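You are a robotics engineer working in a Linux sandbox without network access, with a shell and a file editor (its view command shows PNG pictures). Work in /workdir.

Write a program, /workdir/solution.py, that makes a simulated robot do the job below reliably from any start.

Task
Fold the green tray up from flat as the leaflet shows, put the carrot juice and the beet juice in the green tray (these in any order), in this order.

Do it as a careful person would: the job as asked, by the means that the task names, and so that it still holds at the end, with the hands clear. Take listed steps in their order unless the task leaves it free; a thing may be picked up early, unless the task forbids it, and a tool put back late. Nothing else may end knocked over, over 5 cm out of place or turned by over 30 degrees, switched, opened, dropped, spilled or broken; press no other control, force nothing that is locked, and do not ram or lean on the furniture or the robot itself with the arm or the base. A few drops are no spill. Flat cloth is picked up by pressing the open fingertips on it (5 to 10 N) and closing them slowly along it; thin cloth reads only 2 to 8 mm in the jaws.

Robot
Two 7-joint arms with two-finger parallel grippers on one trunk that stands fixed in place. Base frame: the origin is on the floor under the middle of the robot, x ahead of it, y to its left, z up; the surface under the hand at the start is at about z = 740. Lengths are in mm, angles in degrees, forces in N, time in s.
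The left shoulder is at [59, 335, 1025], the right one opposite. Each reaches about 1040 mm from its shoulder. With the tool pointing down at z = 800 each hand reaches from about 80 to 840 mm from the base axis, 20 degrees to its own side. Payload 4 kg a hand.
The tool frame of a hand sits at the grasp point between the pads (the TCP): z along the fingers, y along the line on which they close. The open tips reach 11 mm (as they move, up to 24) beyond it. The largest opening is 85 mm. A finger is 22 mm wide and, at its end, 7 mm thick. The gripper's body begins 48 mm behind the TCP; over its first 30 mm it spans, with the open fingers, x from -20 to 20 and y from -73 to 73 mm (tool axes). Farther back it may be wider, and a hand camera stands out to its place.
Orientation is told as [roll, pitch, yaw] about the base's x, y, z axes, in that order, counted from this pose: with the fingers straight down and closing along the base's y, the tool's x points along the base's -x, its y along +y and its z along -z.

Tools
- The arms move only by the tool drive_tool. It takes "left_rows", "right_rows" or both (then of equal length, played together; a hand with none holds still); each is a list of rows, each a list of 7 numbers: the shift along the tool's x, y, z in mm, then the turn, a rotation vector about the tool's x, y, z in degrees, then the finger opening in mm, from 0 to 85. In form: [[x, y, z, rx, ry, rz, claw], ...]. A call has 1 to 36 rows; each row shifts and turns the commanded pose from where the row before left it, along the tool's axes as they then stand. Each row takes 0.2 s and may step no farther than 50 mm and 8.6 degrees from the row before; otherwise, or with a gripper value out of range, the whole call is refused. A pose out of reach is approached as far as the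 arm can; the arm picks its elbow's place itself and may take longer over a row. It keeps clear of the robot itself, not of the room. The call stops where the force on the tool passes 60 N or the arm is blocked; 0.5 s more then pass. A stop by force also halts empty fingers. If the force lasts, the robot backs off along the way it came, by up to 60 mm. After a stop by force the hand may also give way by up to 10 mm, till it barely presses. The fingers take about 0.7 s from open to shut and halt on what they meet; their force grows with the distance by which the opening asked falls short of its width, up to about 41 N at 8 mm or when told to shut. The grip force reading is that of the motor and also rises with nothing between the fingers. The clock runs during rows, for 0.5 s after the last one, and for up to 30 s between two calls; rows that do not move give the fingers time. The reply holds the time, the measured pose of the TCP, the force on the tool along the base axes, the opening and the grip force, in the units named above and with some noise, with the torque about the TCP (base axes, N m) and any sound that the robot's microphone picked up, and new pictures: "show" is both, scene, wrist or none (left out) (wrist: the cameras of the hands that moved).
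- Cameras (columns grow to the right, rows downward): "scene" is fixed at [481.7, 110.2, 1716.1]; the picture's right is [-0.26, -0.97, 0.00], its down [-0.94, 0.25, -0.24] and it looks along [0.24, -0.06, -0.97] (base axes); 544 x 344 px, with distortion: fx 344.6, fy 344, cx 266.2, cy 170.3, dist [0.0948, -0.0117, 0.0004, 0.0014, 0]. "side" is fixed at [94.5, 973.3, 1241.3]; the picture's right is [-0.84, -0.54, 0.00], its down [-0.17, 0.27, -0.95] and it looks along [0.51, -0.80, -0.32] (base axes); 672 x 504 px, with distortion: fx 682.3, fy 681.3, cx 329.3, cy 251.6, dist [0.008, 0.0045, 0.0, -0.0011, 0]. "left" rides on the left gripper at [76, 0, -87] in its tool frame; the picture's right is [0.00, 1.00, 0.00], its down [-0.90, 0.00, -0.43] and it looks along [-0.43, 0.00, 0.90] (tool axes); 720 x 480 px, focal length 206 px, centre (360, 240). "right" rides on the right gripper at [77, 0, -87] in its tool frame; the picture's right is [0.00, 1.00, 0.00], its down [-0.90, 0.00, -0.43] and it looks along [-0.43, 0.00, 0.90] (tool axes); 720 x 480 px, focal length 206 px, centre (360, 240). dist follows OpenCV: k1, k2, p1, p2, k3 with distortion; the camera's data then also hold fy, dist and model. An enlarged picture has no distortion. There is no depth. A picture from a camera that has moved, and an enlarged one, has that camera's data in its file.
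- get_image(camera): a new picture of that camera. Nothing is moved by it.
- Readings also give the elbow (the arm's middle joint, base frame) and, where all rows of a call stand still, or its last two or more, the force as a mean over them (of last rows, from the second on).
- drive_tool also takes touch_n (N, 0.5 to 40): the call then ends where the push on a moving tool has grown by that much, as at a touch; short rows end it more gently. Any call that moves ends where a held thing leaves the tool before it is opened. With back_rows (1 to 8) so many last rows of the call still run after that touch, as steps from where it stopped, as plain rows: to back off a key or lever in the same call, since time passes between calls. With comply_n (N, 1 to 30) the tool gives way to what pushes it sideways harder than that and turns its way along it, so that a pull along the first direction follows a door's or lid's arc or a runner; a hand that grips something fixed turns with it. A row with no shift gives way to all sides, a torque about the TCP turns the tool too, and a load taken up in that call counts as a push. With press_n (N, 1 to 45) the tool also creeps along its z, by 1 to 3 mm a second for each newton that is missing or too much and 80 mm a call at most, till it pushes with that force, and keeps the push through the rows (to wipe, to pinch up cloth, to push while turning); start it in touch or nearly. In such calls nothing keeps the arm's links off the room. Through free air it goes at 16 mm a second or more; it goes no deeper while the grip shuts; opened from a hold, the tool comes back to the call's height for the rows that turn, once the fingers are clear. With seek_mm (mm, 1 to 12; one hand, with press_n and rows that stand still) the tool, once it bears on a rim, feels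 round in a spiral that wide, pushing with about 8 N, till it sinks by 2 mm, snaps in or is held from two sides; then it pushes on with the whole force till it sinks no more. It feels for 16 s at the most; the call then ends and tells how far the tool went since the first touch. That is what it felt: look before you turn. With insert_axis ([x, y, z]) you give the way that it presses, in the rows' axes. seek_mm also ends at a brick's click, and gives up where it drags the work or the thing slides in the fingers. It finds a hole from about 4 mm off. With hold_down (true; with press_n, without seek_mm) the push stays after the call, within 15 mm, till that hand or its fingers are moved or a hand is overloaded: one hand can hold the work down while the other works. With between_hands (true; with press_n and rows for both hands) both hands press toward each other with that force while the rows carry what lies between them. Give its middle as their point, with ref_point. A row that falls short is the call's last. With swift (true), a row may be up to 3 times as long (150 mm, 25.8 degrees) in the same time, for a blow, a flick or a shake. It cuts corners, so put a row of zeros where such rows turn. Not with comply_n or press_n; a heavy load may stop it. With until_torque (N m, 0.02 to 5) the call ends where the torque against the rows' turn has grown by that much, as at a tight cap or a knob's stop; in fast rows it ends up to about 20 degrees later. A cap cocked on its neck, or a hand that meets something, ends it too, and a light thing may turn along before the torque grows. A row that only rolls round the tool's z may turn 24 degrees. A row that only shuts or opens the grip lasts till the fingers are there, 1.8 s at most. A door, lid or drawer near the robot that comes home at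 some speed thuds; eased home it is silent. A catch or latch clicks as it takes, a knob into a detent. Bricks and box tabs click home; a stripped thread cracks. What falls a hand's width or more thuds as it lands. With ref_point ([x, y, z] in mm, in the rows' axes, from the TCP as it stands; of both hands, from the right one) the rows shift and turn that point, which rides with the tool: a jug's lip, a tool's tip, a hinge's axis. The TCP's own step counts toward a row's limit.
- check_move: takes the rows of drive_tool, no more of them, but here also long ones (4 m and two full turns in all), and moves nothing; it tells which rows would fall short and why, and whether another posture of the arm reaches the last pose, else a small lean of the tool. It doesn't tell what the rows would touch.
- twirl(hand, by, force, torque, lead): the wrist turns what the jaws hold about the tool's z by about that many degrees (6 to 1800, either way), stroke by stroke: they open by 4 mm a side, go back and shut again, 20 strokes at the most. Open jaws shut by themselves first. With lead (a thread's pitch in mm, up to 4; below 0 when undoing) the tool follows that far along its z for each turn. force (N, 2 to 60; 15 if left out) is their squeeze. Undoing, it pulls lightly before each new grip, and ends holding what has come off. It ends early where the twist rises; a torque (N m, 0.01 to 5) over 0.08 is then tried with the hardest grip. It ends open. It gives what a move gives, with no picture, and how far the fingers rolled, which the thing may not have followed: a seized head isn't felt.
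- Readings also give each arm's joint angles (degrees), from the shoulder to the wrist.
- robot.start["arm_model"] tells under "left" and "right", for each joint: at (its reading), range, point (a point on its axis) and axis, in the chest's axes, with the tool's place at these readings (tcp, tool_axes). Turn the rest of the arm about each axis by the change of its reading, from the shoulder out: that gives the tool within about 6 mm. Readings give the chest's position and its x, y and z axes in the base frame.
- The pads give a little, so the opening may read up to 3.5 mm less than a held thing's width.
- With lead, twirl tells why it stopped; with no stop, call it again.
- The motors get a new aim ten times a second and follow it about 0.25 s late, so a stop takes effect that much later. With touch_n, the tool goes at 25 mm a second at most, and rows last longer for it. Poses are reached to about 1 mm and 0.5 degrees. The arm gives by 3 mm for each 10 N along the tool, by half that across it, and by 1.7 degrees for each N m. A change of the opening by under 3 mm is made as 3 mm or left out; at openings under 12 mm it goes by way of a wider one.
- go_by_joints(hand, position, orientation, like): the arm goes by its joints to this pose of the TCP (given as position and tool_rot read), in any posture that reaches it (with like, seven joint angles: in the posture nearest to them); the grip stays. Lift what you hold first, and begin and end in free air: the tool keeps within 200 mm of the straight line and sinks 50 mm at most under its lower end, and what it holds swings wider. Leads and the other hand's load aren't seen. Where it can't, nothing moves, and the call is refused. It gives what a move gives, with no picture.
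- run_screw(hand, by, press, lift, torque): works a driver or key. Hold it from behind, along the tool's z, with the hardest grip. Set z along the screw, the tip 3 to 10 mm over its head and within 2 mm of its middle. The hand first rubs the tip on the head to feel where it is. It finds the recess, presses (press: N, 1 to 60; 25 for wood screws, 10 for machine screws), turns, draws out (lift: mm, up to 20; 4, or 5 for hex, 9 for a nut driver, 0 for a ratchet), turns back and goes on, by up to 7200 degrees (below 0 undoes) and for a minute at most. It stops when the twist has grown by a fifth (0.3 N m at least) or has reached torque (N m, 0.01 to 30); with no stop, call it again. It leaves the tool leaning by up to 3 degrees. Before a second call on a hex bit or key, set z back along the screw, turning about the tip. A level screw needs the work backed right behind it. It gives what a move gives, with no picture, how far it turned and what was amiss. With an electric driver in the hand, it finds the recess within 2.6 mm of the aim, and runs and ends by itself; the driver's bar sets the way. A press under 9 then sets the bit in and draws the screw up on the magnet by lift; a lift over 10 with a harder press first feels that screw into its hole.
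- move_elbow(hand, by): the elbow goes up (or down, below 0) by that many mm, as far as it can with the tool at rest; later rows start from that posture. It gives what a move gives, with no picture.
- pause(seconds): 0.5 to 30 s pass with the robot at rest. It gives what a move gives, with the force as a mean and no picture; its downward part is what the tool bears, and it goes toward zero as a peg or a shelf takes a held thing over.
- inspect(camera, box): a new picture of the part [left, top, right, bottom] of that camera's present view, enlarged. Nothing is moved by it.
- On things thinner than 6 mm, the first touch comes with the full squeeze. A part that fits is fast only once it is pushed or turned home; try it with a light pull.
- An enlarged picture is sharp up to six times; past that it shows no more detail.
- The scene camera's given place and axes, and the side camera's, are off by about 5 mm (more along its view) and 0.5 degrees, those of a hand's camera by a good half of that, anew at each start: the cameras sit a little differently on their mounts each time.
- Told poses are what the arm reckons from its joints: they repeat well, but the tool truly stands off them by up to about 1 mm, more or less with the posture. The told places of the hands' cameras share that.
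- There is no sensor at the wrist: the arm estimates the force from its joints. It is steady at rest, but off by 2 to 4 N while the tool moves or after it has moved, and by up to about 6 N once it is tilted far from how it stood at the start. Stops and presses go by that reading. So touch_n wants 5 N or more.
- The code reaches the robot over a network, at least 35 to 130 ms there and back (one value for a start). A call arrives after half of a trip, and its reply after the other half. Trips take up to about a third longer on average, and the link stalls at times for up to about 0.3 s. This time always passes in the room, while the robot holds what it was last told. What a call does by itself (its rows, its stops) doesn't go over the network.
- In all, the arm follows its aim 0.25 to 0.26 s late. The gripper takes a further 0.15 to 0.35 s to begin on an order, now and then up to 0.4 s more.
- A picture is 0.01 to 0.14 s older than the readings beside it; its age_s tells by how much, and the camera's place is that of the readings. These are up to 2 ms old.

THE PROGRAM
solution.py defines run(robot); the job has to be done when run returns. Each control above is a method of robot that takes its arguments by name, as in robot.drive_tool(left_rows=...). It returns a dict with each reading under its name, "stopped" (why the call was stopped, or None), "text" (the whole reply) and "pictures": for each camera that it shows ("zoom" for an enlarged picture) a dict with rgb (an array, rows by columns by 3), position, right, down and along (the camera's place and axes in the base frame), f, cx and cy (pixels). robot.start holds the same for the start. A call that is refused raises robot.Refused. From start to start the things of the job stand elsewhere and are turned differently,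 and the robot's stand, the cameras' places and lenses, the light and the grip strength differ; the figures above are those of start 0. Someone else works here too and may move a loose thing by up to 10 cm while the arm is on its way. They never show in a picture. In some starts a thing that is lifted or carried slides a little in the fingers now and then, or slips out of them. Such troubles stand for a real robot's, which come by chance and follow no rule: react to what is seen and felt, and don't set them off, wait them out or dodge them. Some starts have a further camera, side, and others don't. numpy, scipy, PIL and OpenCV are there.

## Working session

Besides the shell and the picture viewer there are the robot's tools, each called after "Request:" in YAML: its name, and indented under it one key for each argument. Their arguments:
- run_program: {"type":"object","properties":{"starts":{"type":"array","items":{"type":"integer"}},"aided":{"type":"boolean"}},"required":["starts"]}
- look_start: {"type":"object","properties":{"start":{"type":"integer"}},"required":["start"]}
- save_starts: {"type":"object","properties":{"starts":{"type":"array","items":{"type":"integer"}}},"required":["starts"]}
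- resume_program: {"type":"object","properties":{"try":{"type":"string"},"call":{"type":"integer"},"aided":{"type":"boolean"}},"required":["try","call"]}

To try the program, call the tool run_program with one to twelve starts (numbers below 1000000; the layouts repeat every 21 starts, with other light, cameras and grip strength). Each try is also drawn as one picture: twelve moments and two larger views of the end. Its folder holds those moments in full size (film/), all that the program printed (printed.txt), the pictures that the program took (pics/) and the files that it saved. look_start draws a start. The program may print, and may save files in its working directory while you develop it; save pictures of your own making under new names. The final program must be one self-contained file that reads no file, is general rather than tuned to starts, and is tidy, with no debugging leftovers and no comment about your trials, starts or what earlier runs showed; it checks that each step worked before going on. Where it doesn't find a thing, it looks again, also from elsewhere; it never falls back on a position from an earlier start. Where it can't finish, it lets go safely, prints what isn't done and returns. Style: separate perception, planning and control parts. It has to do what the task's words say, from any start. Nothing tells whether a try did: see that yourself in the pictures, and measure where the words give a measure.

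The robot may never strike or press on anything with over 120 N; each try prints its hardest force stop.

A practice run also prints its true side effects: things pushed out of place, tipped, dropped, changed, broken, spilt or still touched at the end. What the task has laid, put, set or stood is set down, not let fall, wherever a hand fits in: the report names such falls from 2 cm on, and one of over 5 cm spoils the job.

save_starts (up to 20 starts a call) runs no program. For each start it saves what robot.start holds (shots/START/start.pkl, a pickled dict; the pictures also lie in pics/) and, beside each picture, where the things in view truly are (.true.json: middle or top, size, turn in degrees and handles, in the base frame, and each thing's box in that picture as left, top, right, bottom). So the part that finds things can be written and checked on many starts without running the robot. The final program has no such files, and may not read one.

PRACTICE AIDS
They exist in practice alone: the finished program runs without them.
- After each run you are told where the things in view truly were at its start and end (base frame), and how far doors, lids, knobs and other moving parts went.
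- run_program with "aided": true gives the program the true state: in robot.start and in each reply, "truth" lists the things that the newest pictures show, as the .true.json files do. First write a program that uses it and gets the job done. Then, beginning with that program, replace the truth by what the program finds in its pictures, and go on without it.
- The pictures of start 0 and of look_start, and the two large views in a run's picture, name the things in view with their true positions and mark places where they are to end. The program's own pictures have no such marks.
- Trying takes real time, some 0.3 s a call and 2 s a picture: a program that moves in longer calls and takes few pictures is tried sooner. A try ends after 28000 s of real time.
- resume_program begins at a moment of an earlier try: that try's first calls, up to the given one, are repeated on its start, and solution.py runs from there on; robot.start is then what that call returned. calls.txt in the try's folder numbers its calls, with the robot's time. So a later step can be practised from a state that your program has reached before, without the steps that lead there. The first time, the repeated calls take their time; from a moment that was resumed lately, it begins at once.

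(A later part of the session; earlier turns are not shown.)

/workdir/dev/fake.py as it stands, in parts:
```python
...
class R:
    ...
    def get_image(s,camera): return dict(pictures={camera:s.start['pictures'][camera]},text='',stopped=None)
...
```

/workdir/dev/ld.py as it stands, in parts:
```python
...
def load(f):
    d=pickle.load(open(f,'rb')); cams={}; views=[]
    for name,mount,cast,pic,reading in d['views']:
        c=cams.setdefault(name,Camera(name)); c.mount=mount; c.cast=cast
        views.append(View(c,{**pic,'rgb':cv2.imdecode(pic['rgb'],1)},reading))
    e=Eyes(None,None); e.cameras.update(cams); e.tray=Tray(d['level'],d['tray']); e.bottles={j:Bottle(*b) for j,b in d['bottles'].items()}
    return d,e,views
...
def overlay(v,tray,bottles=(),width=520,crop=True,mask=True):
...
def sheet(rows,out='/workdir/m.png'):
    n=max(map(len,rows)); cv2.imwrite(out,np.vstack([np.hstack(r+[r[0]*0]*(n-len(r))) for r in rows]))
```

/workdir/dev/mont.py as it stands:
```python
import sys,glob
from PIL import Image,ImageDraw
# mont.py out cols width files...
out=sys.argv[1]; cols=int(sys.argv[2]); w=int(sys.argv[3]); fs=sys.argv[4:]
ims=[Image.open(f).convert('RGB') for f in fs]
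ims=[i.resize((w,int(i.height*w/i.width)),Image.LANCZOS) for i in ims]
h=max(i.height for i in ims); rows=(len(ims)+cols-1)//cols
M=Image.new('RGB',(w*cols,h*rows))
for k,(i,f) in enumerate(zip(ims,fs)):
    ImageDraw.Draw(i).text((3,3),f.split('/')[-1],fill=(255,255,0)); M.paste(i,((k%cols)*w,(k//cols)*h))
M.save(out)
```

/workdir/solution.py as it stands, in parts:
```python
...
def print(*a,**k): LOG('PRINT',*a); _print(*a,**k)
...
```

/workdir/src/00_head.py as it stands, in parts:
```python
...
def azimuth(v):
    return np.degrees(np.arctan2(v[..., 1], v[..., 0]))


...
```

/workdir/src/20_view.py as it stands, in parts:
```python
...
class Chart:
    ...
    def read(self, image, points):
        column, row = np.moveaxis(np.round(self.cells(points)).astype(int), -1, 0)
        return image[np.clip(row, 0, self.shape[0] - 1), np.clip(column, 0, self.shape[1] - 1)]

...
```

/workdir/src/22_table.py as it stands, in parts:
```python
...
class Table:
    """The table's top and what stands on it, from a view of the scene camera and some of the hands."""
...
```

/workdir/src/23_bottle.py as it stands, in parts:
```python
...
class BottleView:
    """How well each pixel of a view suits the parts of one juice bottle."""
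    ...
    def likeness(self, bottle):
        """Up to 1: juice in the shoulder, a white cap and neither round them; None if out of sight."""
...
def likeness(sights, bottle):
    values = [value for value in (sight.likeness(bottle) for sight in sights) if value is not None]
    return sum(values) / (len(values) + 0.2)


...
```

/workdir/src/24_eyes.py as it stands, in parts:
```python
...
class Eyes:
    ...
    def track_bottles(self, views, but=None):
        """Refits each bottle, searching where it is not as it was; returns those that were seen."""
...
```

View /workdir/m.png

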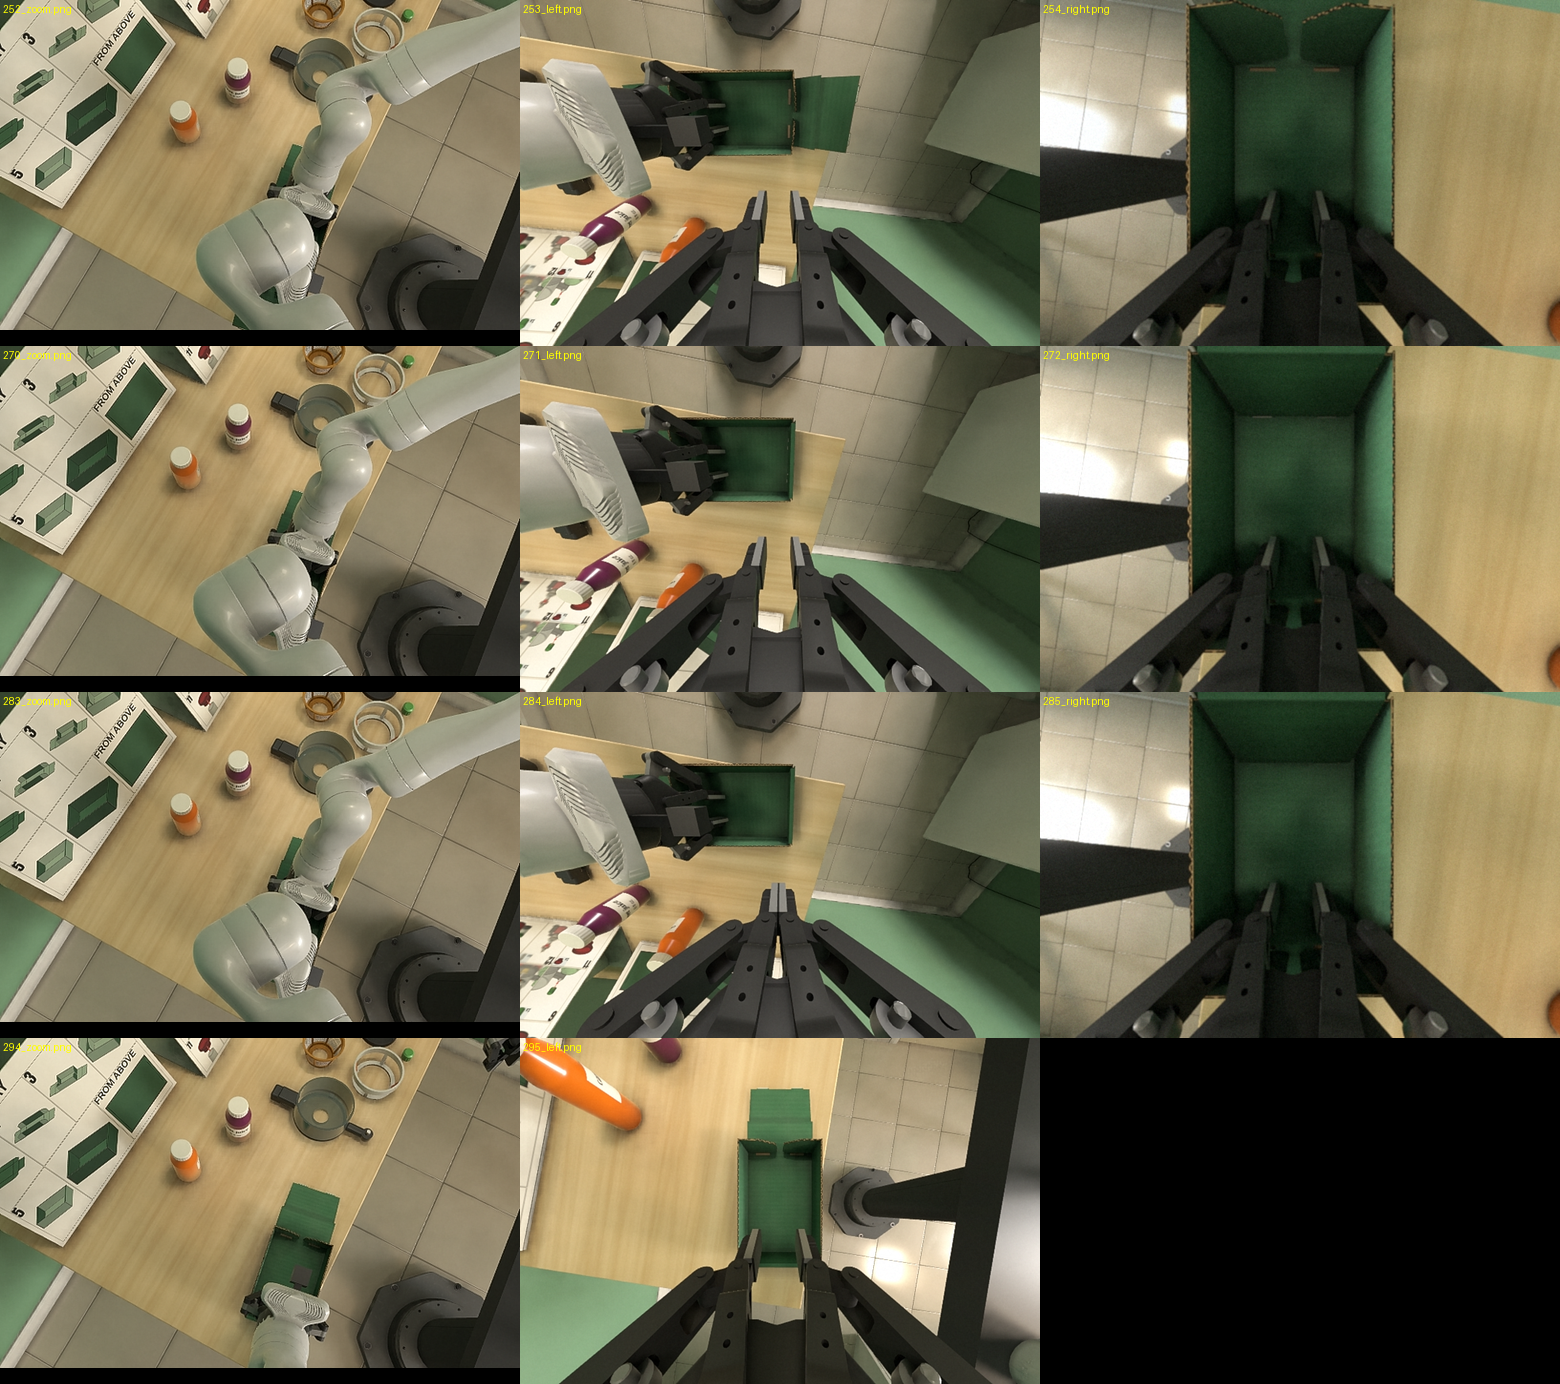

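```bash
cd /workdir; cat > dev/peek.py <<'E'
import numpy as np
def run(robot):
    s=robot.start
    print(s['text'][:260].replace('\n',' | '))
    for h in ('left','right'): print(h, s[h+'_position'], s[h+'_force'], s[h+'_opening'])
    r=robot.get_image(camera='scene'); T={t['name']:t for t in r['truth']}
    for c in ('left','right'): T.update({t['name']:t for t in robot.get_image(camera=c)['truth']})
    g=T['green tray']; print('tray',g['centre'],g['yaw'],g.get('tilt'))
    print({n[11:]:t['now'] for n,t in T.items() if 'now' in t and ('right' in n or n[11:] in('front wall','back wall'))})
E
cp dev/peek.py solution.py
```

```text
(no output)
```

Request:
resume_program:
  try: "047_start105"
  call: 297
  aided: true

```text
start 105: the program ran to its end; ended at 517 s after 3 calls; force stops 2, the hardest at 60 N; side effects: gift is still touched; picture: runs/049_start105/film.png
truly, at the start (base frame, mm): green tray middle [631.0, 41.0, 741.0], turned -64.0 degrees; carrot juice middle [831.0, 12.0, 806.0], turned -10.0 degrees; green tray inside top [635.0, 43.0, 742.0], turned -64.0 degrees; beet juice middle [784.0, -115.0, 807.0], turned -164.0 degrees; green tray left inner wall middle [556.0, 197.0, 741.0], turned to -0.0 degrees (shut 90.0, open 0.0); green tray left wall top middle [568.0, 172.0, 741.0], turned to -0.0 degrees (shut 90.0, open 0.0); green tray left outer wall middle [580.0, 147.0, 741.0], turned to 0.0 degrees (shut 90.0, open 0.0); green tray left front ear middle [510.0, 108.0, 741.0], turned to -0.0 degrees (shut 90.0, open 0.0); juicing bowl middle [640.0, -229.0, 776.0], turned 0.0 degrees; green tray left back ear middle [654.0, 178.0, 741.0], turned to 0.0 degrees (shut 90.0, open 0.0); wiper cage middle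 [575.0, -363.0, 765.0], turned -90.0 degrees; green tray right front ear middle [608.0, -95.0, 741.0], turned to -0.0 degrees (shut 90.0, open 0.0); green tray front wall middle [557.0, 6.0, 741.0], turned to -0.0 degrees (shut 90.0, open 0.0); green tray right inner wall middle [706.0, -115.0, 741.0], turned to -0.0 degrees (shut 90.0, open 0.0); green tray right wall top middle [694.0, -90.0, 741.0], turned to -0.0 degrees (shut 90.0, open 0.0); green tray right outer wall middle [682.0, -64.0, 741.0], turned to 0.0 degrees (shut 90.0, open 0.0)
truly, at the end (base frame, mm): green tray middle [547.0, 114.0, 741.0], turned -82.0 degrees; carrot juice middle [831.0, 12.0, 806.0], turned -10.0 degrees; green tray inside top [551.0, 114.0, 742.0], turned -82.0 degrees; beet juice middle [780.0, -114.0, 806.0], turned -165.0 degrees; green tray left inner wall middle [534.0, 199.0, 768.0], turned to 89.9 degrees (shut 90.0, open 0.0); green tray left outer wall middle [533.0, 204.0, 767.0], turned to 89.4 degrees (shut 90.0, open 0.0); green tray left back ear middle [566.0, 206.0, 767.0], turned to 89.5 degrees (shut 90.0, open 0.0); green tray left wall top middle [534.0, 201.0, 793.0], turned to 89.3 degrees (shut 90.0, open 0.0); green tray left front ear middle [501.0, 196.0, 767.0], turned to 89.5 degrees (shut 90.0, open 0.0); green tray back wall middle [603.0, 122.0, 767.0], turned to 87.3 degrees (shut 90.0, open 0.0); green tray front wall middle [490.0, 105.0, 767.0], turned to 87.3 degrees (shut 90.0, open 0.0); green tray right back ear middle [592.0, 30.0, 767.0], turned to 88.6 degrees (shut 90.0, open 0.0); green tray right front ear middle [528.0, 21.0, 767.0], turned to 88.6 degrees (shut 90.0, open 0.0); green tray right wall top middle [565.0, -8.0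, 784.0], turned to 47.5 degrees (shut 90.0, open 0.0); green tray right inner wall middle [561.0, 16.0, 797.0], turned to 57.6 degrees (shut 90.0, open 0.0); green tray right outer wall middle [563.0, 8.0, 761.0], turned to 51.4 degrees (shut 90.0, open 0.0)
truly, parts that move: green tray left inner wall turns from 90 (shut) to 0 (open) degrees: -0 at the start, -1.1 to 104.6 on the way, 89.9 at the end; green tray left wall top turns from 90 (shut) to 0 (open) degrees: -0 at the start, -0.7 to 103 on the way, 89.3 at the end; green tray left outer wall turns from 90 (shut) to 0 (open) degrees: 0 at the start, 0 to 90.5 on the way, 89.4 at the end; green tray left front ear turns from 90 (shut) to 0 (open) degrees: -0 at the start, -76.1 to 160.4 on the way, 89.5 at the end; green tray left back ear turns from 90 (shut) to 0 (open) degrees: 0 at the start, -75 to 162.5 on the way, 89.5 at the end; green tray right front ear turns from 90 (shut) to 0 (open) degrees: -0 at the start, -76.1 to 167.3 on the way, 88.6 at the end; green tray front wall turns from 90 (shut) to 0 (open) degrees: -0 at the start, -0 to 164.8 on the way, 87.3 at the end; green tray right inner wall turns from 90 (shut) to 0 (open) degrees: -0 at the start, -0 to 106.2 on the way, 57.6 at the end
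clock: 516.3 | left_position: [545.2, 166.3, 766.9] | left_tool_rot: [-0.2, 25.1, 98.1] | left_force: [-2.3, 2.1, 26.1] | left_ft_torque: [0.24, 0.27, 0.06] | left_opening: 31.9 | left_grasp_force: 3.6 | left_joint angles: [-18.4, 53.0, -35.8, 101.4, 7.6, 26.0, 71.5] | left_e
left [545.2, 166.3, 766.9] [-2.3, 2.1, 26.1] 31.9
right [579.4, -90.2, 911.0] [0.1, 1.2, -0.1] 35.9
tray [547.0, 114.0, 741.0] -82.0 0
{'back wall': 87.3, 'front wall': 87.3, 'right back ear': 88.6, 'right front ear': 88.6, 'right wall top': 47.5, 'right inner wall': 57.6, 'right outer wall': 51.4}
```

Request:
resume_program:
  try: "047_start105"
  call: 290
  aided: true

```text
start 105: the program ran to its end; ended at 506 s after 3 calls; force stops 0; side effects: gift is still touched; gift right inner is still touched; picture: runs/050_start105/film.png
truly, at the start (base frame, mm): green tray middle [631.0, 41.0, 741.0], turned -64.0 degrees; carrot juice middle [831.0, 12.0, 806.0], turned -10.0 degrees; green tray inside top [635.0, 43.0, 742.0], turned -64.0 degrees; beet juice middle [784.0, -115.0, 807.0], turned -164.0 degrees; green tray left inner wall middle [556.0, 197.0, 741.0], turned to -0.0 degrees (shut 90.0, open 0.0); green tray left wall top middle [568.0, 172.0, 741.0], turned to -0.0 degrees (shut 90.0, open 0.0); green tray left outer wall middle [580.0, 147.0, 741.0], turned to 0.0 degrees (shut 90.0, open 0.0); green tray left front ear middle [510.0, 108.0, 741.0], turned to -0.0 degrees (shut 90.0, open 0.0); juicing bowl middle [640.0, -229.0, 776.0], turned 0.0 degrees; green tray left back ear middle [654.0, 178.0, 741.0], turned to 0.0 degrees (shut 90.0, open 0.0); wiper cage middle [575.0, -363.0, 765.0], turned -90.0 degrees; green tray right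 front ear middle [608.0, -95.0, 741.0], turned to -0.0 degrees (shut 90.0, open 0.0); green tray front wall middle [557.0, 6.0, 741.0], turned to -0.0 degrees (shut 90.0, open 0.0); green tray right inner wall middle [706.0, -115.0, 741.0], turned to -0.0 degrees (shut 90.0, open 0.0); green tray right wall top middle [694.0, -90.0, 741.0], turned to -0.0 degrees (shut 90.0, open 0.0); green tray right outer wall middle [682.0, -64.0, 741.0], turned to 0.0 degrees (shut 90.0, open 0.0)
truly, at the end (base frame, mm): green tray middle [546.0, 120.0, 741.0], turned -81.0 degrees; carrot juice middle [831.0, 12.0, 806.0], turned -10.0 degrees; green tray inside top [550.0, 121.0, 742.0], turned -81.0 degrees; beet juice middle [780.0, -114.0, 806.0], turned -165.0 degrees; green tray right wall top middle [559.0, 33.0, 792.0], turned to 103.2 degrees (shut 90.0, open 0.0); green tray right inner wall middle [557.0, 47.0, 769.0], turned to 48.2 degrees (shut 90.0, open 0.0); green tray right outer wall middle [560.0, 31.0, 767.0], turned to 90.3 degrees (shut 90.0, open 0.0); green tray right back ear middle [592.0, 38.0, 767.0], turned to 89.7 degrees (shut 90.0, open 0.0); green tray right front ear middle [527.0, 28.0, 767.0], turned to 89.7 degrees (shut 90.0, open 0.0); green tray left inner wall middle [533.0, 205.0, 768.0], turned to 89.9 degrees (shut 90.0, open 0.0); green tray left outer wall middle [532.0, 210.0, 767.0], turned to 89.4 degrees (shut 90.0, open 0.0); green tray left wall top middle [532.0, 208.0, 793.0], turned to 89.3 degrees (shut 90.0, open 0.0); green tray left back ear middle [565.0, 213.0, 767.0], turned to 89.5 degrees (shut 90.0, open 0.0); green tray left front ear middle [500.0, 203.0, 767.0], turned to 89.5 degrees (shut 90.0, open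 0.0); green tray back wall middle [603.0, 129.0, 767.0], turned to 87.3 degrees (shut 90.0, open 0.0); green tray front wall middle [489.0, 111.0, 767.0], turned to 87.3 degrees (shut 90.0, open 0.0)
truly, parts that move: green tray left inner wall turns from 90 (shut) to 0 (open) degrees: -0 at the start, -1.1 to 104.6 on the way, 89.9 at the end; green tray left wall top turns from 90 (shut) to 0 (open) degrees: -0 at the start, -0.7 to 103 on the way, 89.3 at the end; green tray left outer wall turns from 90 (shut) to 0 (open) degrees: 0 at the start, 0 to 90.5 on the way, 89.4 at the end; green tray left front ear turns from 90 (shut) to 0 (open) degrees: -0 at the start, -76.1 to 160.4 on the way, 89.5 at the end; green tray left back ear turns from 90 (shut) to 0 (open) degrees: 0 at the start, -75 to 162.5 on the way, 89.5 at the end; green tray right front ear turns from 90 (shut) to 0 (open) degrees: -0 at the start, -76.1 to 167.3 on the way, 89.7 at the end; green tray front wall turns from 90 (shut) to 0 (open) degrees: -0 at the start, -0 to 164.8 on the way, 87.3 at the end; green tray right inner wall turns from 90 (shut) to 0 (open) degrees: -0 at the start, -0 to 48.2 on the way, 48.2 at the end
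clock: 505.4 | left_position: [543.4, 165.0, 766.9] | left_tool_rot: [-0.1, 25.2, 98.2] | left_force: [-4.2, -0.2, 23.8] | left_ft_torque: [0.31, 0.23, 0.15] | left_opening: 31.9 | left_grasp_force: 3.2 | left_joint angles: [-18.2, 52.9, -35.7, 101.8, 7.3, 25.7, 71.5] | left_
left [543.4, 165.0, 766.9] [-4.2, -0.2, 23.8] 31.9
right [560.4, 40.6, 784.7] [-0.4, 2.1, 1.1] 24.4
tray [546.0, 120.0, 741.0] -81.0 0
{'right wall top': 103.2, 'right inner wall': 48.2, 'right outer wall': 90.3, 'right back ear': 89.7, 'right front ear': 89.7, 'back wall': 87.3, 'front wall': 87.3}
```

```bash
cd /workdir; cat > solution.py <<'E'
def run(robot):
    print(robot.start['text'].replace('\n',' | '))
E
```

```text
(no output)
```

Request:
resume_program:
  try: "047_start105"
  call: 291

```text
start 105: the program ran to its end; ended at 507 s after 0 calls; force stops 1, the hardest at 60 N; side effects: gift is still touched; gift right side is still touched; gift right inner is still touched; picture: runs/051_start105/film.png
truly, at the start (base frame, mm): green tray middle [631.0, 41.0, 741.0], turned -64.0 degrees; carrot juice middle [831.0, 12.0, 806.0], turned -10.0 degrees; green tray inside top [635.0, 43.0, 742.0], turned -64.0 degrees; beet juice middle [784.0, -115.0, 807.0], turned -164.0 degrees; green tray left inner wall middle [556.0, 197.0, 741.0], turned to -0.0 degrees (shut 90.0, open 0.0); green tray left wall top middle [568.0, 172.0, 741.0], turned to -0.0 degrees (shut 90.0, open 0.0); green tray left outer wall middle [580.0, 147.0, 741.0], turned to 0.0 degrees (shut 90.0, open 0.0); green tray left front ear middle [510.0, 108.0, 741.0], turned to -0.0 degrees (shut 90.0, open 0.0); juicing bowl middle [640.0, -229.0, 776.0], turned 0.0 degrees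; green tray left back ear middle [654.0, 178.0, 741.0], turned to 0.0 degrees (shut 90.0, open 0.0); wiper cage middle [575.0, -363.0, 765.0], turned -90.0 degrees; green tray right front ear middle [608.0, -95.0, 741.0], turned to -0.0 degrees (shut 90.0, open 0.0); green tray front wall middle [557.0, 6.0, 741.0], turned to -0.0 degrees (shut 90.0, open 0.0); green tray right inner wall middle [706.0, -115.0, 741.0], turned to -0.0 degrees (shut 90.0, open 0.0); green tray right wall top middle [694.0, -90.0, 741.0], turned to -0.0 degrees (shut 90.0, open 0.0); green tray right outer wall middle [682.0, -64.0, 741.0], turned to 0.0 degrees (shut 90.0, open 0.0)
truly, at the end (base frame, mm): green tray middle [546.0, 124.0, 741.0], turned -81.0 degrees; carrot juice middle [831.0, 12.0, 806.0], turned -10.0 degrees; green tray inside top [550.0, 124.0, 742.0], turned -81.0 degrees; beet juice middle [780.0, -114.0, 806.0], turned -165.0 degrees; green tray right inner wall middle [559.0, 38.0, 769.0], turned to 106.1 degrees (shut 90.0, open 0.0); green tray right outer wall middle [560.0, 34.0, 767.0], turned to 89.7 degrees (shut 90.0, open 0.0); green tray right wall top middle [559.0, 36.0, 794.0], turned to 74.2 degrees (shut 90.0, open 0.0); green tray right back ear middle [592.0, 41.0, 767.0], turned to 89.5 degrees (shut 90.0, open 0.0); green tray right front ear middle [527.0, 31.0, 767.0], turned to 89.5 degrees (shut 90.0, open 0.0); green tray left inner wall middle [533.0, 209.0, 768.0], turned to 89.9 degrees (shut 90.0, open 0.0); green tray left outer wall middle [532.0, 214.0, 767.0], turned to 89.4 degrees (shut 90.0, open 0.0); green tray left wall top middle [532.0, 211.0, 793.0], turned to 89.3 degrees (shut 90.0, open 0.0); green tray left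 back ear middle [565.0, 216.0, 767.0], turned to 89.5 degrees (shut 90.0, open 0.0); green tray back wall middle [602.0, 132.0, 767.0], turned to 87.3 degrees (shut 90.0, open 0.0); green tray front wall middle [489.0, 115.0, 767.0], turned to 87.3 degrees (shut 90.0, open 0.0); juicing bowl middle [640.0, -229.0, 776.0], turned 0.0 degrees
truly, parts that move: green tray left inner wall turns from 90 (shut) to 0 (open) degrees: -0 at the start, -0 to 89.9 on the way, 89.9 at the end; green tray left wall top turns from 90 (shut) to 0 (open) degrees: -0 at the start, -0 to 89.3 on the way, 89.3 at the end; green tray left outer wall turns from 90 (shut) to 0 (open) degrees: 0 at the start, 0 to 89.4 on the way, 89.4 at the end; green tray left front ear turns from 90 (shut) to 0 (open) degrees: -0 at the start, -0 to 89.5 on the way, 89.5 at the end; green tray left back ear turns from 90 (shut) to 0 (open) degrees: 0 at the start, 0 to 89.5 on the way, 89.5 at the end; green tray right front ear turns from 90 (shut) to 0 (open) degrees: -0 at the start, -0 to 89.7 on the way, 89.5 at the end; green tray front wall turns from 90 (shut) to 0 (open) degrees: -0 at the start, -0 to 87.3 on the way, 87.3 at the end; green tray right inner wall turns from 90 (shut) to 0 (open) degrees: -0 at the start, -0 to 106.2 on the way, 106.1 at the end
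clock: 507.4 | left_position: [543.6, 165.1, 767.8] | left_tool_rot: [0.0, 25.0, 98.3] | left_force: [0.5, -0.9, 1.4] | left_ft_torque: [0.23, 0.09, 0.06] | left_opening: 30.0 | left_grasp_force: 0.0 | left_joint angles: [-18.1, 52.7, -35.6, 101.7, 7.3, 26.0, 71.3] | left_elbow: [374.0, 439.9, 1283.0] | right_position: [561.5, 36.2, 779.2] | right_tool_rot: [0.8, -0.3, 8.8] | right_force: [-1.0, -1.0, 2.3] | right_ft_torque: [-0.46, 0.17, 0.11] | right_opening: 6.3 | right_grasp_force: 19.7 | right_joint angles: [23.9, 59.9, -26.8, 64.8, 26.0, 60.2, 137.3] | right_elbow: [394.0, -188.8, 1237.9] | right joints allow a turn about the tool's z of: [360.0, -50.0] | chest position: [-0.4, -0.1, 1024.9] | chest axes: [[1.0, 0.0, 0.0001], [0.0, 1.0, 0.0], [-0.0001, 0.0, 1.0]] | stops so far: 1, the hardest at 60 N | stopped in row 7 (left hand): the force on the tool passed its limit at 60 N (the readings are from after the stop); the commanded pose is now the measured one
```

```bash
cd /workdir; tail -62 runs/047_start106/calls.txt | tr '\n' ';'; cd runs/047_start106/pics; ls | grep png | tail -24 | tr '\n' ' '; python3 /workdir/dev/mont.py /workdir/m.png 4 400 $(ls | grep "zoom.png\|scene.png" | tail -12)
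```

```text
306 548.0 s get_image;307 562.6 s go_by_joints;308 564.8 s drive_tool;309 565.9 s drive_tool;310 565.9 s inspect;311 566.0 s get_image;312 567.4 s drive_tool;313 567.5 s inspect;314 567.5 s get_image;315 569.1 s drive_tool;316 570.9 s drive_tool;317 572.8 s drive_tool;318 575.0 s drive_tool;319 576.1 s drive_tool;320 577.4 s drive_tool;321 588.4 s go_by_joints;322 589.3 s drive_tool;323 589.4 s get_image;324 605.5 s go_by_joints;325 606.5 s drive_tool;326 607.6 s drive_tool;327 607.6 s inspect;328 607.7 s get_image;329 609.1 s drive_tool;330 609.2 s inspect;331 609.2 s get_image;332 610.9 s drive_tool;333 612.9 s drive_tool;334 614.8 s drive_tool;335 616.9 s drive_tool;336 617.0 s inspect;337 617.0 s get_image;338 618.0 s drive_tool;339 622.0 s drive_tool;340 623.3 s drive_tool;341 625.1 s drive_tool;342 626.4 s drive_tool;343 638.6 s go_by_joints;344 639.5 s drive_tool;345 639.5 s get_image;346 651.5 s go_by_joints;347 652.5 s drive_tool;348 653.6 s drive_tool;349 653.7 s inspect;350 653.7 s get_image;351 655.2 s drive_tool;352 655.2 s inspect;353 655.3 s get_image;354 656.9 s drive_tool;355 659.3 s drive_tool;356 661.1 s drive_tool;357 664.9 s drive_tool;358 664.9 s inspect;359 665.0 s get_image;360 665.9 s drive_tool;361 670.0 s drive_tool;362 671.4 s drive_tool;363 673.1 s drive_tool;364 674.5 s drive_tool;365 687.0 s go_by_joints;366 688.0 s drive_tool;367 688.0 s get_image;326_right.png 337_zoom.png 338_left.png 339_right.png 346_scene.png 350_zoom.png 351_right.png 353_zoom.png 354_right.png 364_scene.png 368_zoom.png 369_right.png 371_zoom.png 372_right.png 377_zoom.png 378_left.png 387_scene.png 391_zoom.png 392_right.png 394_zoom.png 395_right.png 400_zoom.png 401_left.png 410_scene.png 
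```

View /workdir/m.png

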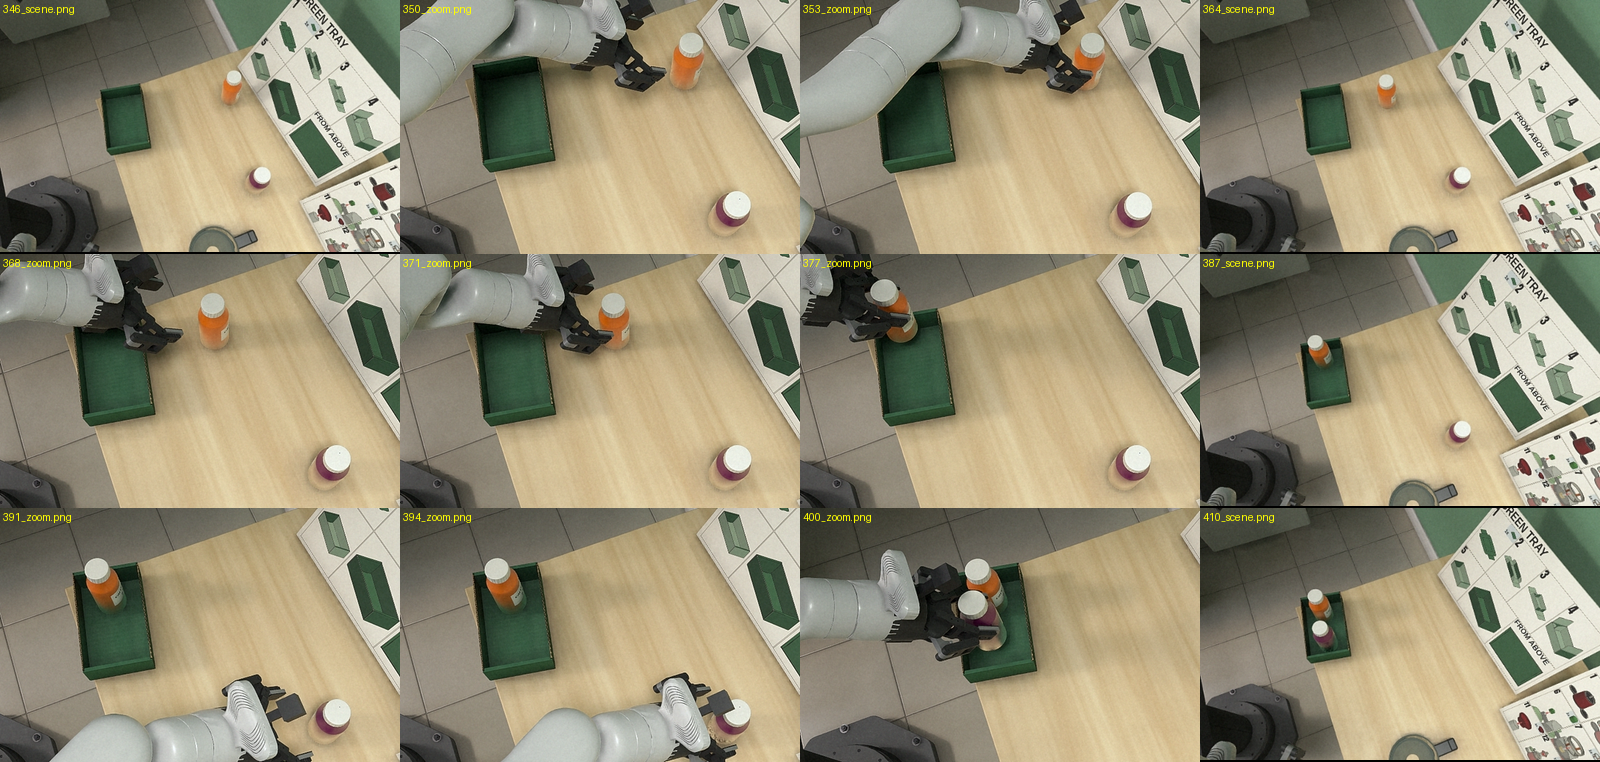

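```bash
cd /workdir; ls runs | tail -22 | tr '\n' ' '; tail -62 runs/046_start45/log.txt | cut -c1-190; cat dev/ob.py; cat dev/ld.py
```

```text
042_start76 042_start77 043_start57 044_start57 045_start57 046_start45 047_start100 047_start101 047_start102 047_start103 047_start104 047_start105 047_start106 047_start107 047_start108 047_start109 047_start110 047_start111 048_start105 049_start105 050_start105 051_start105 [63|681]   TEXT right hand out of reach, approached as far as the arm can: row 5 (row 5: joint 4 at its end (1 is at the shoulder); short by 9.0 mm and 6.0 degrees)
[65|681]  bottle beet False [556.7  30.4 966.3]  like -0.00 [-215.3   62.4] 80
[67|681]  held [15.1 15.6 18.5] 80 49.5
[68|683]   TEXT right hand out of reach, approached as far as the arm can: row 2 (row 2: joint 4 at its end (1 is at the shoulder); short by 9.0 mm and 6.0 degrees)
[69|686]   TEXT right hand out of reach, approached as far as the arm can: row 6 (row 6: joint 4, 7 at its end (1 is at the shoulder); short by 6.0 mm and 3.0 degrees)
[69|686]  feel False 133.9 [-0.4, -0.9, -1.6]
[72|700]  feel True 0.6 [0.2, 0.5, -1.4]
[74|703] PRINT Could not put the juice in the tray yet: something is in the way under it.
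[78|718]  bottle beet True [811.1 -41.2 766.3] LYING like 0.83 [-0.9  0.8] 90
[78|718]  tray 0.79 [556.8  77.4 -90. ] err[ 2.8 -0.6 -0. ]
[78|718] pick beet Grasp(hand='right', angle=np.float64(0.0), lean=np.float64(60.0), camera=np.float64(1.0))
[88|742]  grip 49.2 25.0
[90|748]   TEXT right hand out of reach, approached as far as the arm can: row 5 (row 5: joint 4 at its end (1 is at the shoulder); short by 4.0 mm and 3.0 degrees)
[92|748]  bottle beet False [556.8  30.4 966.3]  like -0.00 [-212.2   59.4] 78
[94|748]  held [16.9 16.  19. ] 78 49.2
[95|750]   TEXT right hand out of reach, approached as far as the arm can: row 2 (row 2: joint 4 at its end (1 is at the shoulder); short by 9.0 mm and 6.0 degrees)
[96|751]   TEXT right hand out of reach, approached as far as the arm can: row 4 (row 4: joint 4, 7 at its end (1 is at the shoulder); short by 4.0 mm and 2.0 degrees)
[96|751]  feel False 139.9 [0.3, 0.9, -0.3]
[99|765]  feel True -0.5 [-0.7, 0.0, -2.2]
[101|768] PRINT Could not put the juice in the tray yet: something is in the way under it.
[105|783]  bottle beet True [813.  -42.  766.3] LYING like 0.83 [-1.  0.] 90
[105|783]  tray 0.78 [556.8  77.8 -90. ] err[ 2.8 -0.2  0. ]
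[105|783] pick beet Grasp(hand='right', angle=np.float64(0.0), lean=np.float64(60.0), camera=np.float64(1.0))
[115|806]  grip 49.2 25.6
[117|812]   TEXT right hand out of reach, approached as far as the arm can: row 5 (row 5: joint 4 at its end (1 is at the shoulder); short by 9.0 mm and 6.0 degrees)
[119|812]  bottle beet False [556.8  30.8 966.3]  like -0.00 [-218.2   60.8] 80
[121|812]  held [16.1 15.4 19.1] 80 49.2
[122|814]   TEXT right hand out of reach, approached as far as the arm can: row 2 (row 2: joint 4 at its end (1 is at the shoulder); short by 9.0 mm and 6.0 degrees)
[123|817]   TEXT right hand out of reach, approached as far as the arm can: row 5 (row 5: joint 4, 7 at its end (1 is at the shoulder); short by 6.0 mm and 3.0 degrees)
[123|817]  feel False 138.4 [0.0, 0.2, -1.9]
[126|831]  feel True 0.0 [-0.3, 1.4, -2.8]
[128|835] PRINT Could not put the juice in the tray yet: something is in the way under it.
[132|850]  bottle beet True [813.  -38.2 766.3] LYING like 0.83 [-3.   1.8] 90
[132|850]  tray 0.79 [556.6  77.5 -89.8] err[ 2.6 -0.5  0.2]
[132|850] pick beet Grasp(hand='right', angle=np.float64(0.0), lean=np.float64(60.0), camera=np.float64(1.0))
[142|874]  grip 49.2 25.8
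[144|880]   TEXT right hand out of reach, approached as far as the arm can: row 5 (row 5: joint 4 at its end (1 is at the shoulder); short by 9.0 mm and 6.0 degrees)
[146|880]  bottle beet False [556.8  30.5 966.3]  like -0.00 [-219.2   59.5] 80
[148|880]  held [15.7 16.6 17.6] 80 49.2
[149|882]   TEXT right hand out of reach, approached as far as the arm can: row 2 (row 2: joint 4 at its end (1 is at the shoulder); short by 9.0 mm and 6.0 degrees)
[150|884]   TEXT right hand out of reach, approached as far as the arm can: row 5 (row 5: joint 4, 7 at its end (1 is at the shoulder); short by 6.0 mm and 3.0 degrees)
[150|884]  feel False 137.4 [-0.8, 1.5, -2.9]
[153|899]  feel True 0.2 [-0.8, 0.2, -2.7]
[155|902] PRINT Could not put the juice in the tray yet: something is in the way under it.
[159|917]  bottle beet True [814.9 -36.  766.3] LYING like 0.83 [-2.1  1. ] 90
[159|917]  tray 0.79 [556.6  77.5 -90. ] err[ 2.6 -0.5 -0. ]
[159|917] pick beet Grasp(hand='right', angle=np.float64(0.0), lean=np.float64(60.0), camera=np.float64(1.0))
[169|939] PRINT Could not put the juice in the tray yet: it is not where it was.
[173|955]  tray 0.78 [556.8  77.8 -89.6] err[ 2.8 -0.2  0.4]
[173|955] pick beet Grasp(hand='right', angle=np.float64(0.0), lean=np.float64(60.0), camera=np.float64(1.0))
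[183|976] PRINT Could not put the juice in the tray yet: it is not where it was.
[187|992]  tray 0.79 [556.7  77.6 -90.1] err[ 2.7 -0.4 -0.1]
[187|992] pick beet Grasp(hand='right', angle=np.float64(0.0), lean=np.float64(60.0), camera=np.float64(1.0))
[197|1013] PRINT Could not put the juice in the tray yet: it is not where it was.
[201|1028]  tray 0.78 [556.9  77.6 -90. ] err[ 2.9 -0.4  0. ]
[201|1028] pick beet Grasp(hand='right', angle=np.float64(0.0), lean=np.float64(60.0), camera=np.float64(1.0))
[211|1050] PRINT Could not put the juice in the tray yet: it is not where it was.
[215|1065]  tray 0.79 [556.9  77.3 -89.9] err[ 2.9 -0.7  0.1]
[215|1065] pick beet Grasp(hand='right', angle=np.float64(0.0), lean=np.float64(60.0), camera=np.float64(1.0))
[225|1086] PRINT Could not put the juice in the tray yet: it is not where it was.
[228|1102] PRINT Not done: put the beet juice in the tray.
[229|1102] end [556.9  77.3 -89.9] err[ 2.9 -0.7  0.1] FW=88/91 BW=88/89 LFE=90/90 LBE=90/90 LOW=90/90 LWT=87/88 LIW=92/91 RFE=90/90 RBE=90/90 ROW=90/90 RWT=87/88 RIW=92/91 real 543s cpu 31s
exec(open('/workdir/dev/ld.py').read())
rows=[]
for f in sys.argv[1:]:
    d,e,views=load(f)
    class T: pass
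    e.table=Table.__new__(Table); e.table.level=d['level']; e.table.things,e.table.edges=pickle.load(open(f.rsplit('/',1)[0]+'/table.pkl','rb'))
    for j,b in e.bottles.items(): print(j,b.middle,[ (lambda x:None if x is None else round(float(x),2))(BottleView(v,j).likeness(b)) for v in views])
    print(e.track_bottles(views))
    for j,b in e.bottles.items(): print(j,b.middle,d['truth'].get(j+' juice',{}).get('centre'),[ (lambda x:None if x is None else round(float(x),2))(BottleView(v,j).likeness(b)) for v in views])
    rows.append([overlay(v,e.tray,e.bottles.values(),crop=False,width=780) for v in views[:2]])
sheet(rows)
import pickle,json,glob,time,sys
exec(''.join(open(f).read() for f in sorted(glob.glob('/workdir/src/*.py'))))
np.set_printoptions(precision=1,suppress=True,linewidth=200)
NAMES={('wall',-1):'front wall',('wall',1):'back wall'}
for su,e in((-1,'left'),(1,'right')):
    NAMES.update({('ear',su,-1):e+' front ear',('ear',su,1):e+' back ear',('outer',su):e+' outer wall',('top',su):e+' wall top',('inner',su):e+' inner wall'})
def load(f):
    d=pickle.load(open(f,'rb')); cams={}; views=[]
    for name,mount,cast,pic,reading in d['views']:
        c=cams.setdefault(name,Camera(name)); c.mount=mount; c.cast=cast
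        views.append(View(c,{**pic,'rgb':cv2.imdecode(pic['rgb'],1)},reading))
    e=Eyes(None,None); e.cameras.update(cams); e.tray=Tray(d['level'],d['tray']); e.bottles={j:Bottle(*b) for j,b in d['bottles'].items()}
    return d,e,views
def truth_tray(d,tray):
    return tray.changed({k:d['truth']['green tray '+n]['now'] for k,n in NAMES.items() if 'green tray '+n in d['truth']})
def overlay(v,tray,bottles=(),width=520,crop=True,mask=True):
    im=v.picture['rgb'][...,::-1].copy()
    pts=v.pixels(np.vstack(tray.outlines())); H,W=v.shape
    lo,hi=(np.clip(pts.min(0)-30,0,[W-50,H-50]),np.clip(pts.max(0)+30,50,[W,H])) if crop else (np.zeros(2),np.array([W,H]))
    c=(lo+hi)/2; half=max((hi-lo)[0],(hi-lo)[1]*1.5)/2; k=width/2/half; size=(width,width*2//3)
    M=np.array([[k,0,width/2-c[0]*k],[0,k,size[1]/2-c[1]*k]]); im=cv2.warpAffine(im,M,size,flags=cv2.INTER_CUBIC)
    tf=lambda p:fixed_point(p*k+M[:,2])
    if mask:
        for cnt in cv2.findContours(v.hidden.astype(np.uint8),cv2.RETR_LIST,cv2.CHAIN_APPROX_SIMPLE)[0]: cv2.polylines(im,[tf(cnt[:,0].astype(float))],True,(0,0,255),1,shift=4)
        for o in tray.outlines(): cv2.polylines(im,[tf(v.pixels(o))],True,(0,255,255),1,cv2.LINE_AA,shift=4)
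        for b in bottles:
            for p in b.surfaces().values(): cv2.polylines(im,[cv2.convexHull(tf(v.pixels(p)))],True,(255,255,0),1,cv2.LINE_AA,shift=4)
    return im
def sheet(rows,out='/workdir/m.png'):
    n=max(map(len,rows)); cv2.imwrite(out,np.vstack([np.hstack(r+[r[0]*0]*(n-len(r))) for r in rows]))
```

```bash
cd /workdir; ls runs/046_start45/*.pkl | tr '\n' ' ' | sed 's#runs/046_start45/##g'; cat > dev/ol.py <<'E'
exec(open('/workdir/dev/ld.py').read())
rows=[]
for f in sys.argv[1:]:
    d,e,views=load(f)
    e.table=Table.__new__(Table); e.table.level=d['level']; e.table.things,e.table.edges=pickle.load(open(f.rsplit('/',1)[0]+'/table.pkl','rb'))
    j='beet'; b=e.bottles[j]; sh=lambda b:(b.middle,round(float(azimuth(b.axis)),1),[(lambda x:None if x is None else round(float(x),2))(BottleView(v,j).likeness(b)) for v in views])
    print(f[-20:],sh(b),end=' '); s=e.track_bottles(views); print(s,sh(e.bottles[j]),d['truth'][j+' juice']['centre'])
    rows.append([overlay(v,e.tray,e.bottles.values(),crop=False,width=780) for v in views[:2]])
sheet(rows[-2:])
E
python3 dev/ol.py $(ls runs/046_start45/look_1[3-8]*_bottle.pkl)
```

```text
look_004_bottle.pkl look_004_tray.pkl look_014_bottle.pkl look_017_bottle.pkl look_027_bottle.pkl look_027_tray.pkl look_032_bottle.pkl look_035_bottle.pkl look_041_bottle.pkl look_041_tray.pkl look_043_held.pkl look_051_bottle.pkl look_051_tray.pkl look_056_bottle.pkl look_059_bottle.pkl look_065_bottle.pkl look_065_tray.pkl look_067_held.pkl look_078_bottle.pkl look_078_tray.pkl look_083_bottle.pkl look_086_bottle.pkl look_092_bottle.pkl look_092_tray.pkl look_094_held.pkl look_105_bottle.pkl look_105_tray.pkl look_110_bottle.pkl look_113_bottle.pkl look_119_bottle.pkl look_119_tray.pkl look_121_held.pkl look_132_bottle.pkl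 look_132_tray.pkl look_137_bottle.pkl look_140_bottle.pkl look_146_bottle.pkl look_146_tray.pkl look_148_held.pkl look_159_bottle.pkl look_159_tray.pkl look_164_bottle.pkl look_167_bottle.pkl look_173_bottle.pkl look_173_tray.pkl look_178_bottle.pkl look_181_bottle.pkl look_187_bottle.pkl look_187_tray.pkl look_192_bottle.pkl look_195_bottle.pkl look_201_bottle.pkl look_201_tray.pkl look_206_bottle.pkl look_209_bottle.pkl look_215_bottle.pkl look_215_tray.pkl look_220_bottle.pkl look_223_bottle.pkl table.pkl /look_132_bottle.pkl (array([814.5, -40.5, 766.3]), -120.0, [0.99]) ['carrot', 'beet'] (array([813. , -38.2, 766.3]), -118.5, [1.0]) [816.0, -40.0, 765.0]
/look_137_bottle.pkl (array([813. , -38.2, 766.3]), -118.5, [0.9, 0.36]) ['carrot', 'beet'] (array([814.5, -39. , 766.3]), -119.2, [0.91, 0.37]) [816.0, -40.0, 765.0]
/look_140_bottle.pkl (array([814.5, -39. , 766.3]), -119.2, [0.6, 0.12]) ['carrot', 'beet'] (array([815.6, -39. , 766.3]), -120.0, [0.57, 0.12]) [816.0, -40.0, 765.0]
/look_146_bottle.pkl (array([556.8,  30.5, 966.3]), 0.0, [-0.0, None]) ['carrot'] (array([556.8,  30.5, 966.3]), 0.0, [-0.0, None]) [776.0, -29.0, 983.0]
/look_159_bottle.pkl (array([815.6, -39. , 766.3]), -120.0, [0.93]) ['carrot', 'beet'] (array([814.9, -36. , 766.3]), -121.9, [1.0]) [817.0, -37.0, 765.0]
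/look_164_bottle.pkl (array([814.9, -36. , 766.3]), -121.9, [0.94, 0.33]) ['carrot', 'beet'] (array([816. , -36. , 766.3]), -120.4, [0.93, 0.37]) [817.0, -37.0, 765.0]
/look_167_bottle.pkl (array([816. , -36. , 766.3]), -120.4, [0.5, 0.13]) ['carrot'] (array([816. , -36. , 766.3]), -120.4, [0.5, 0.13]) [817.0, -37.0, 765.0]
/look_173_bottle.pkl (array([816. , -36. , 766.3]), -120.4, [1.0]) ['carrot', 'beet'] (array([815.2, -36. , 766.3]), -122.6, [1.0]) [817.0, -37.0, 765.0]
/look_178_bottle.pkl (array([815.2, -36. , 766.3]), -122.6, [0.88, 0.31]) ['carrot', 'beet'] (array([817.1, -36.3, 766.3]), -121.5, [0.89, 0.36]) [817.0, -37.0, 765.0]
/look_181_bottle.pkl (array([817.1, -36.3, 766.3]), -121.5, [0.51, 0.11]) ['carrot'] (array([817.1, -36.3, 766.3]), -121.5, [0.51, 0.11]) [817.0, -37.0, 765.0]
/look_187_bottle.pkl (array([817.1, -36.3, 766.3]), -121.5, [0.97]) ['carrot', 'beet'] (array([814.1, -34.8, 766.3]), -120.8, [1.0]) [817.0, -37.0, 765.0]
```

```bash
cd /workdir; python3 dev/ol.py runs/046_start45/look_164_bottle.pkl runs/046_start45/look_167_bottle.pkl >/dev/null
```

```text
(no output)
```

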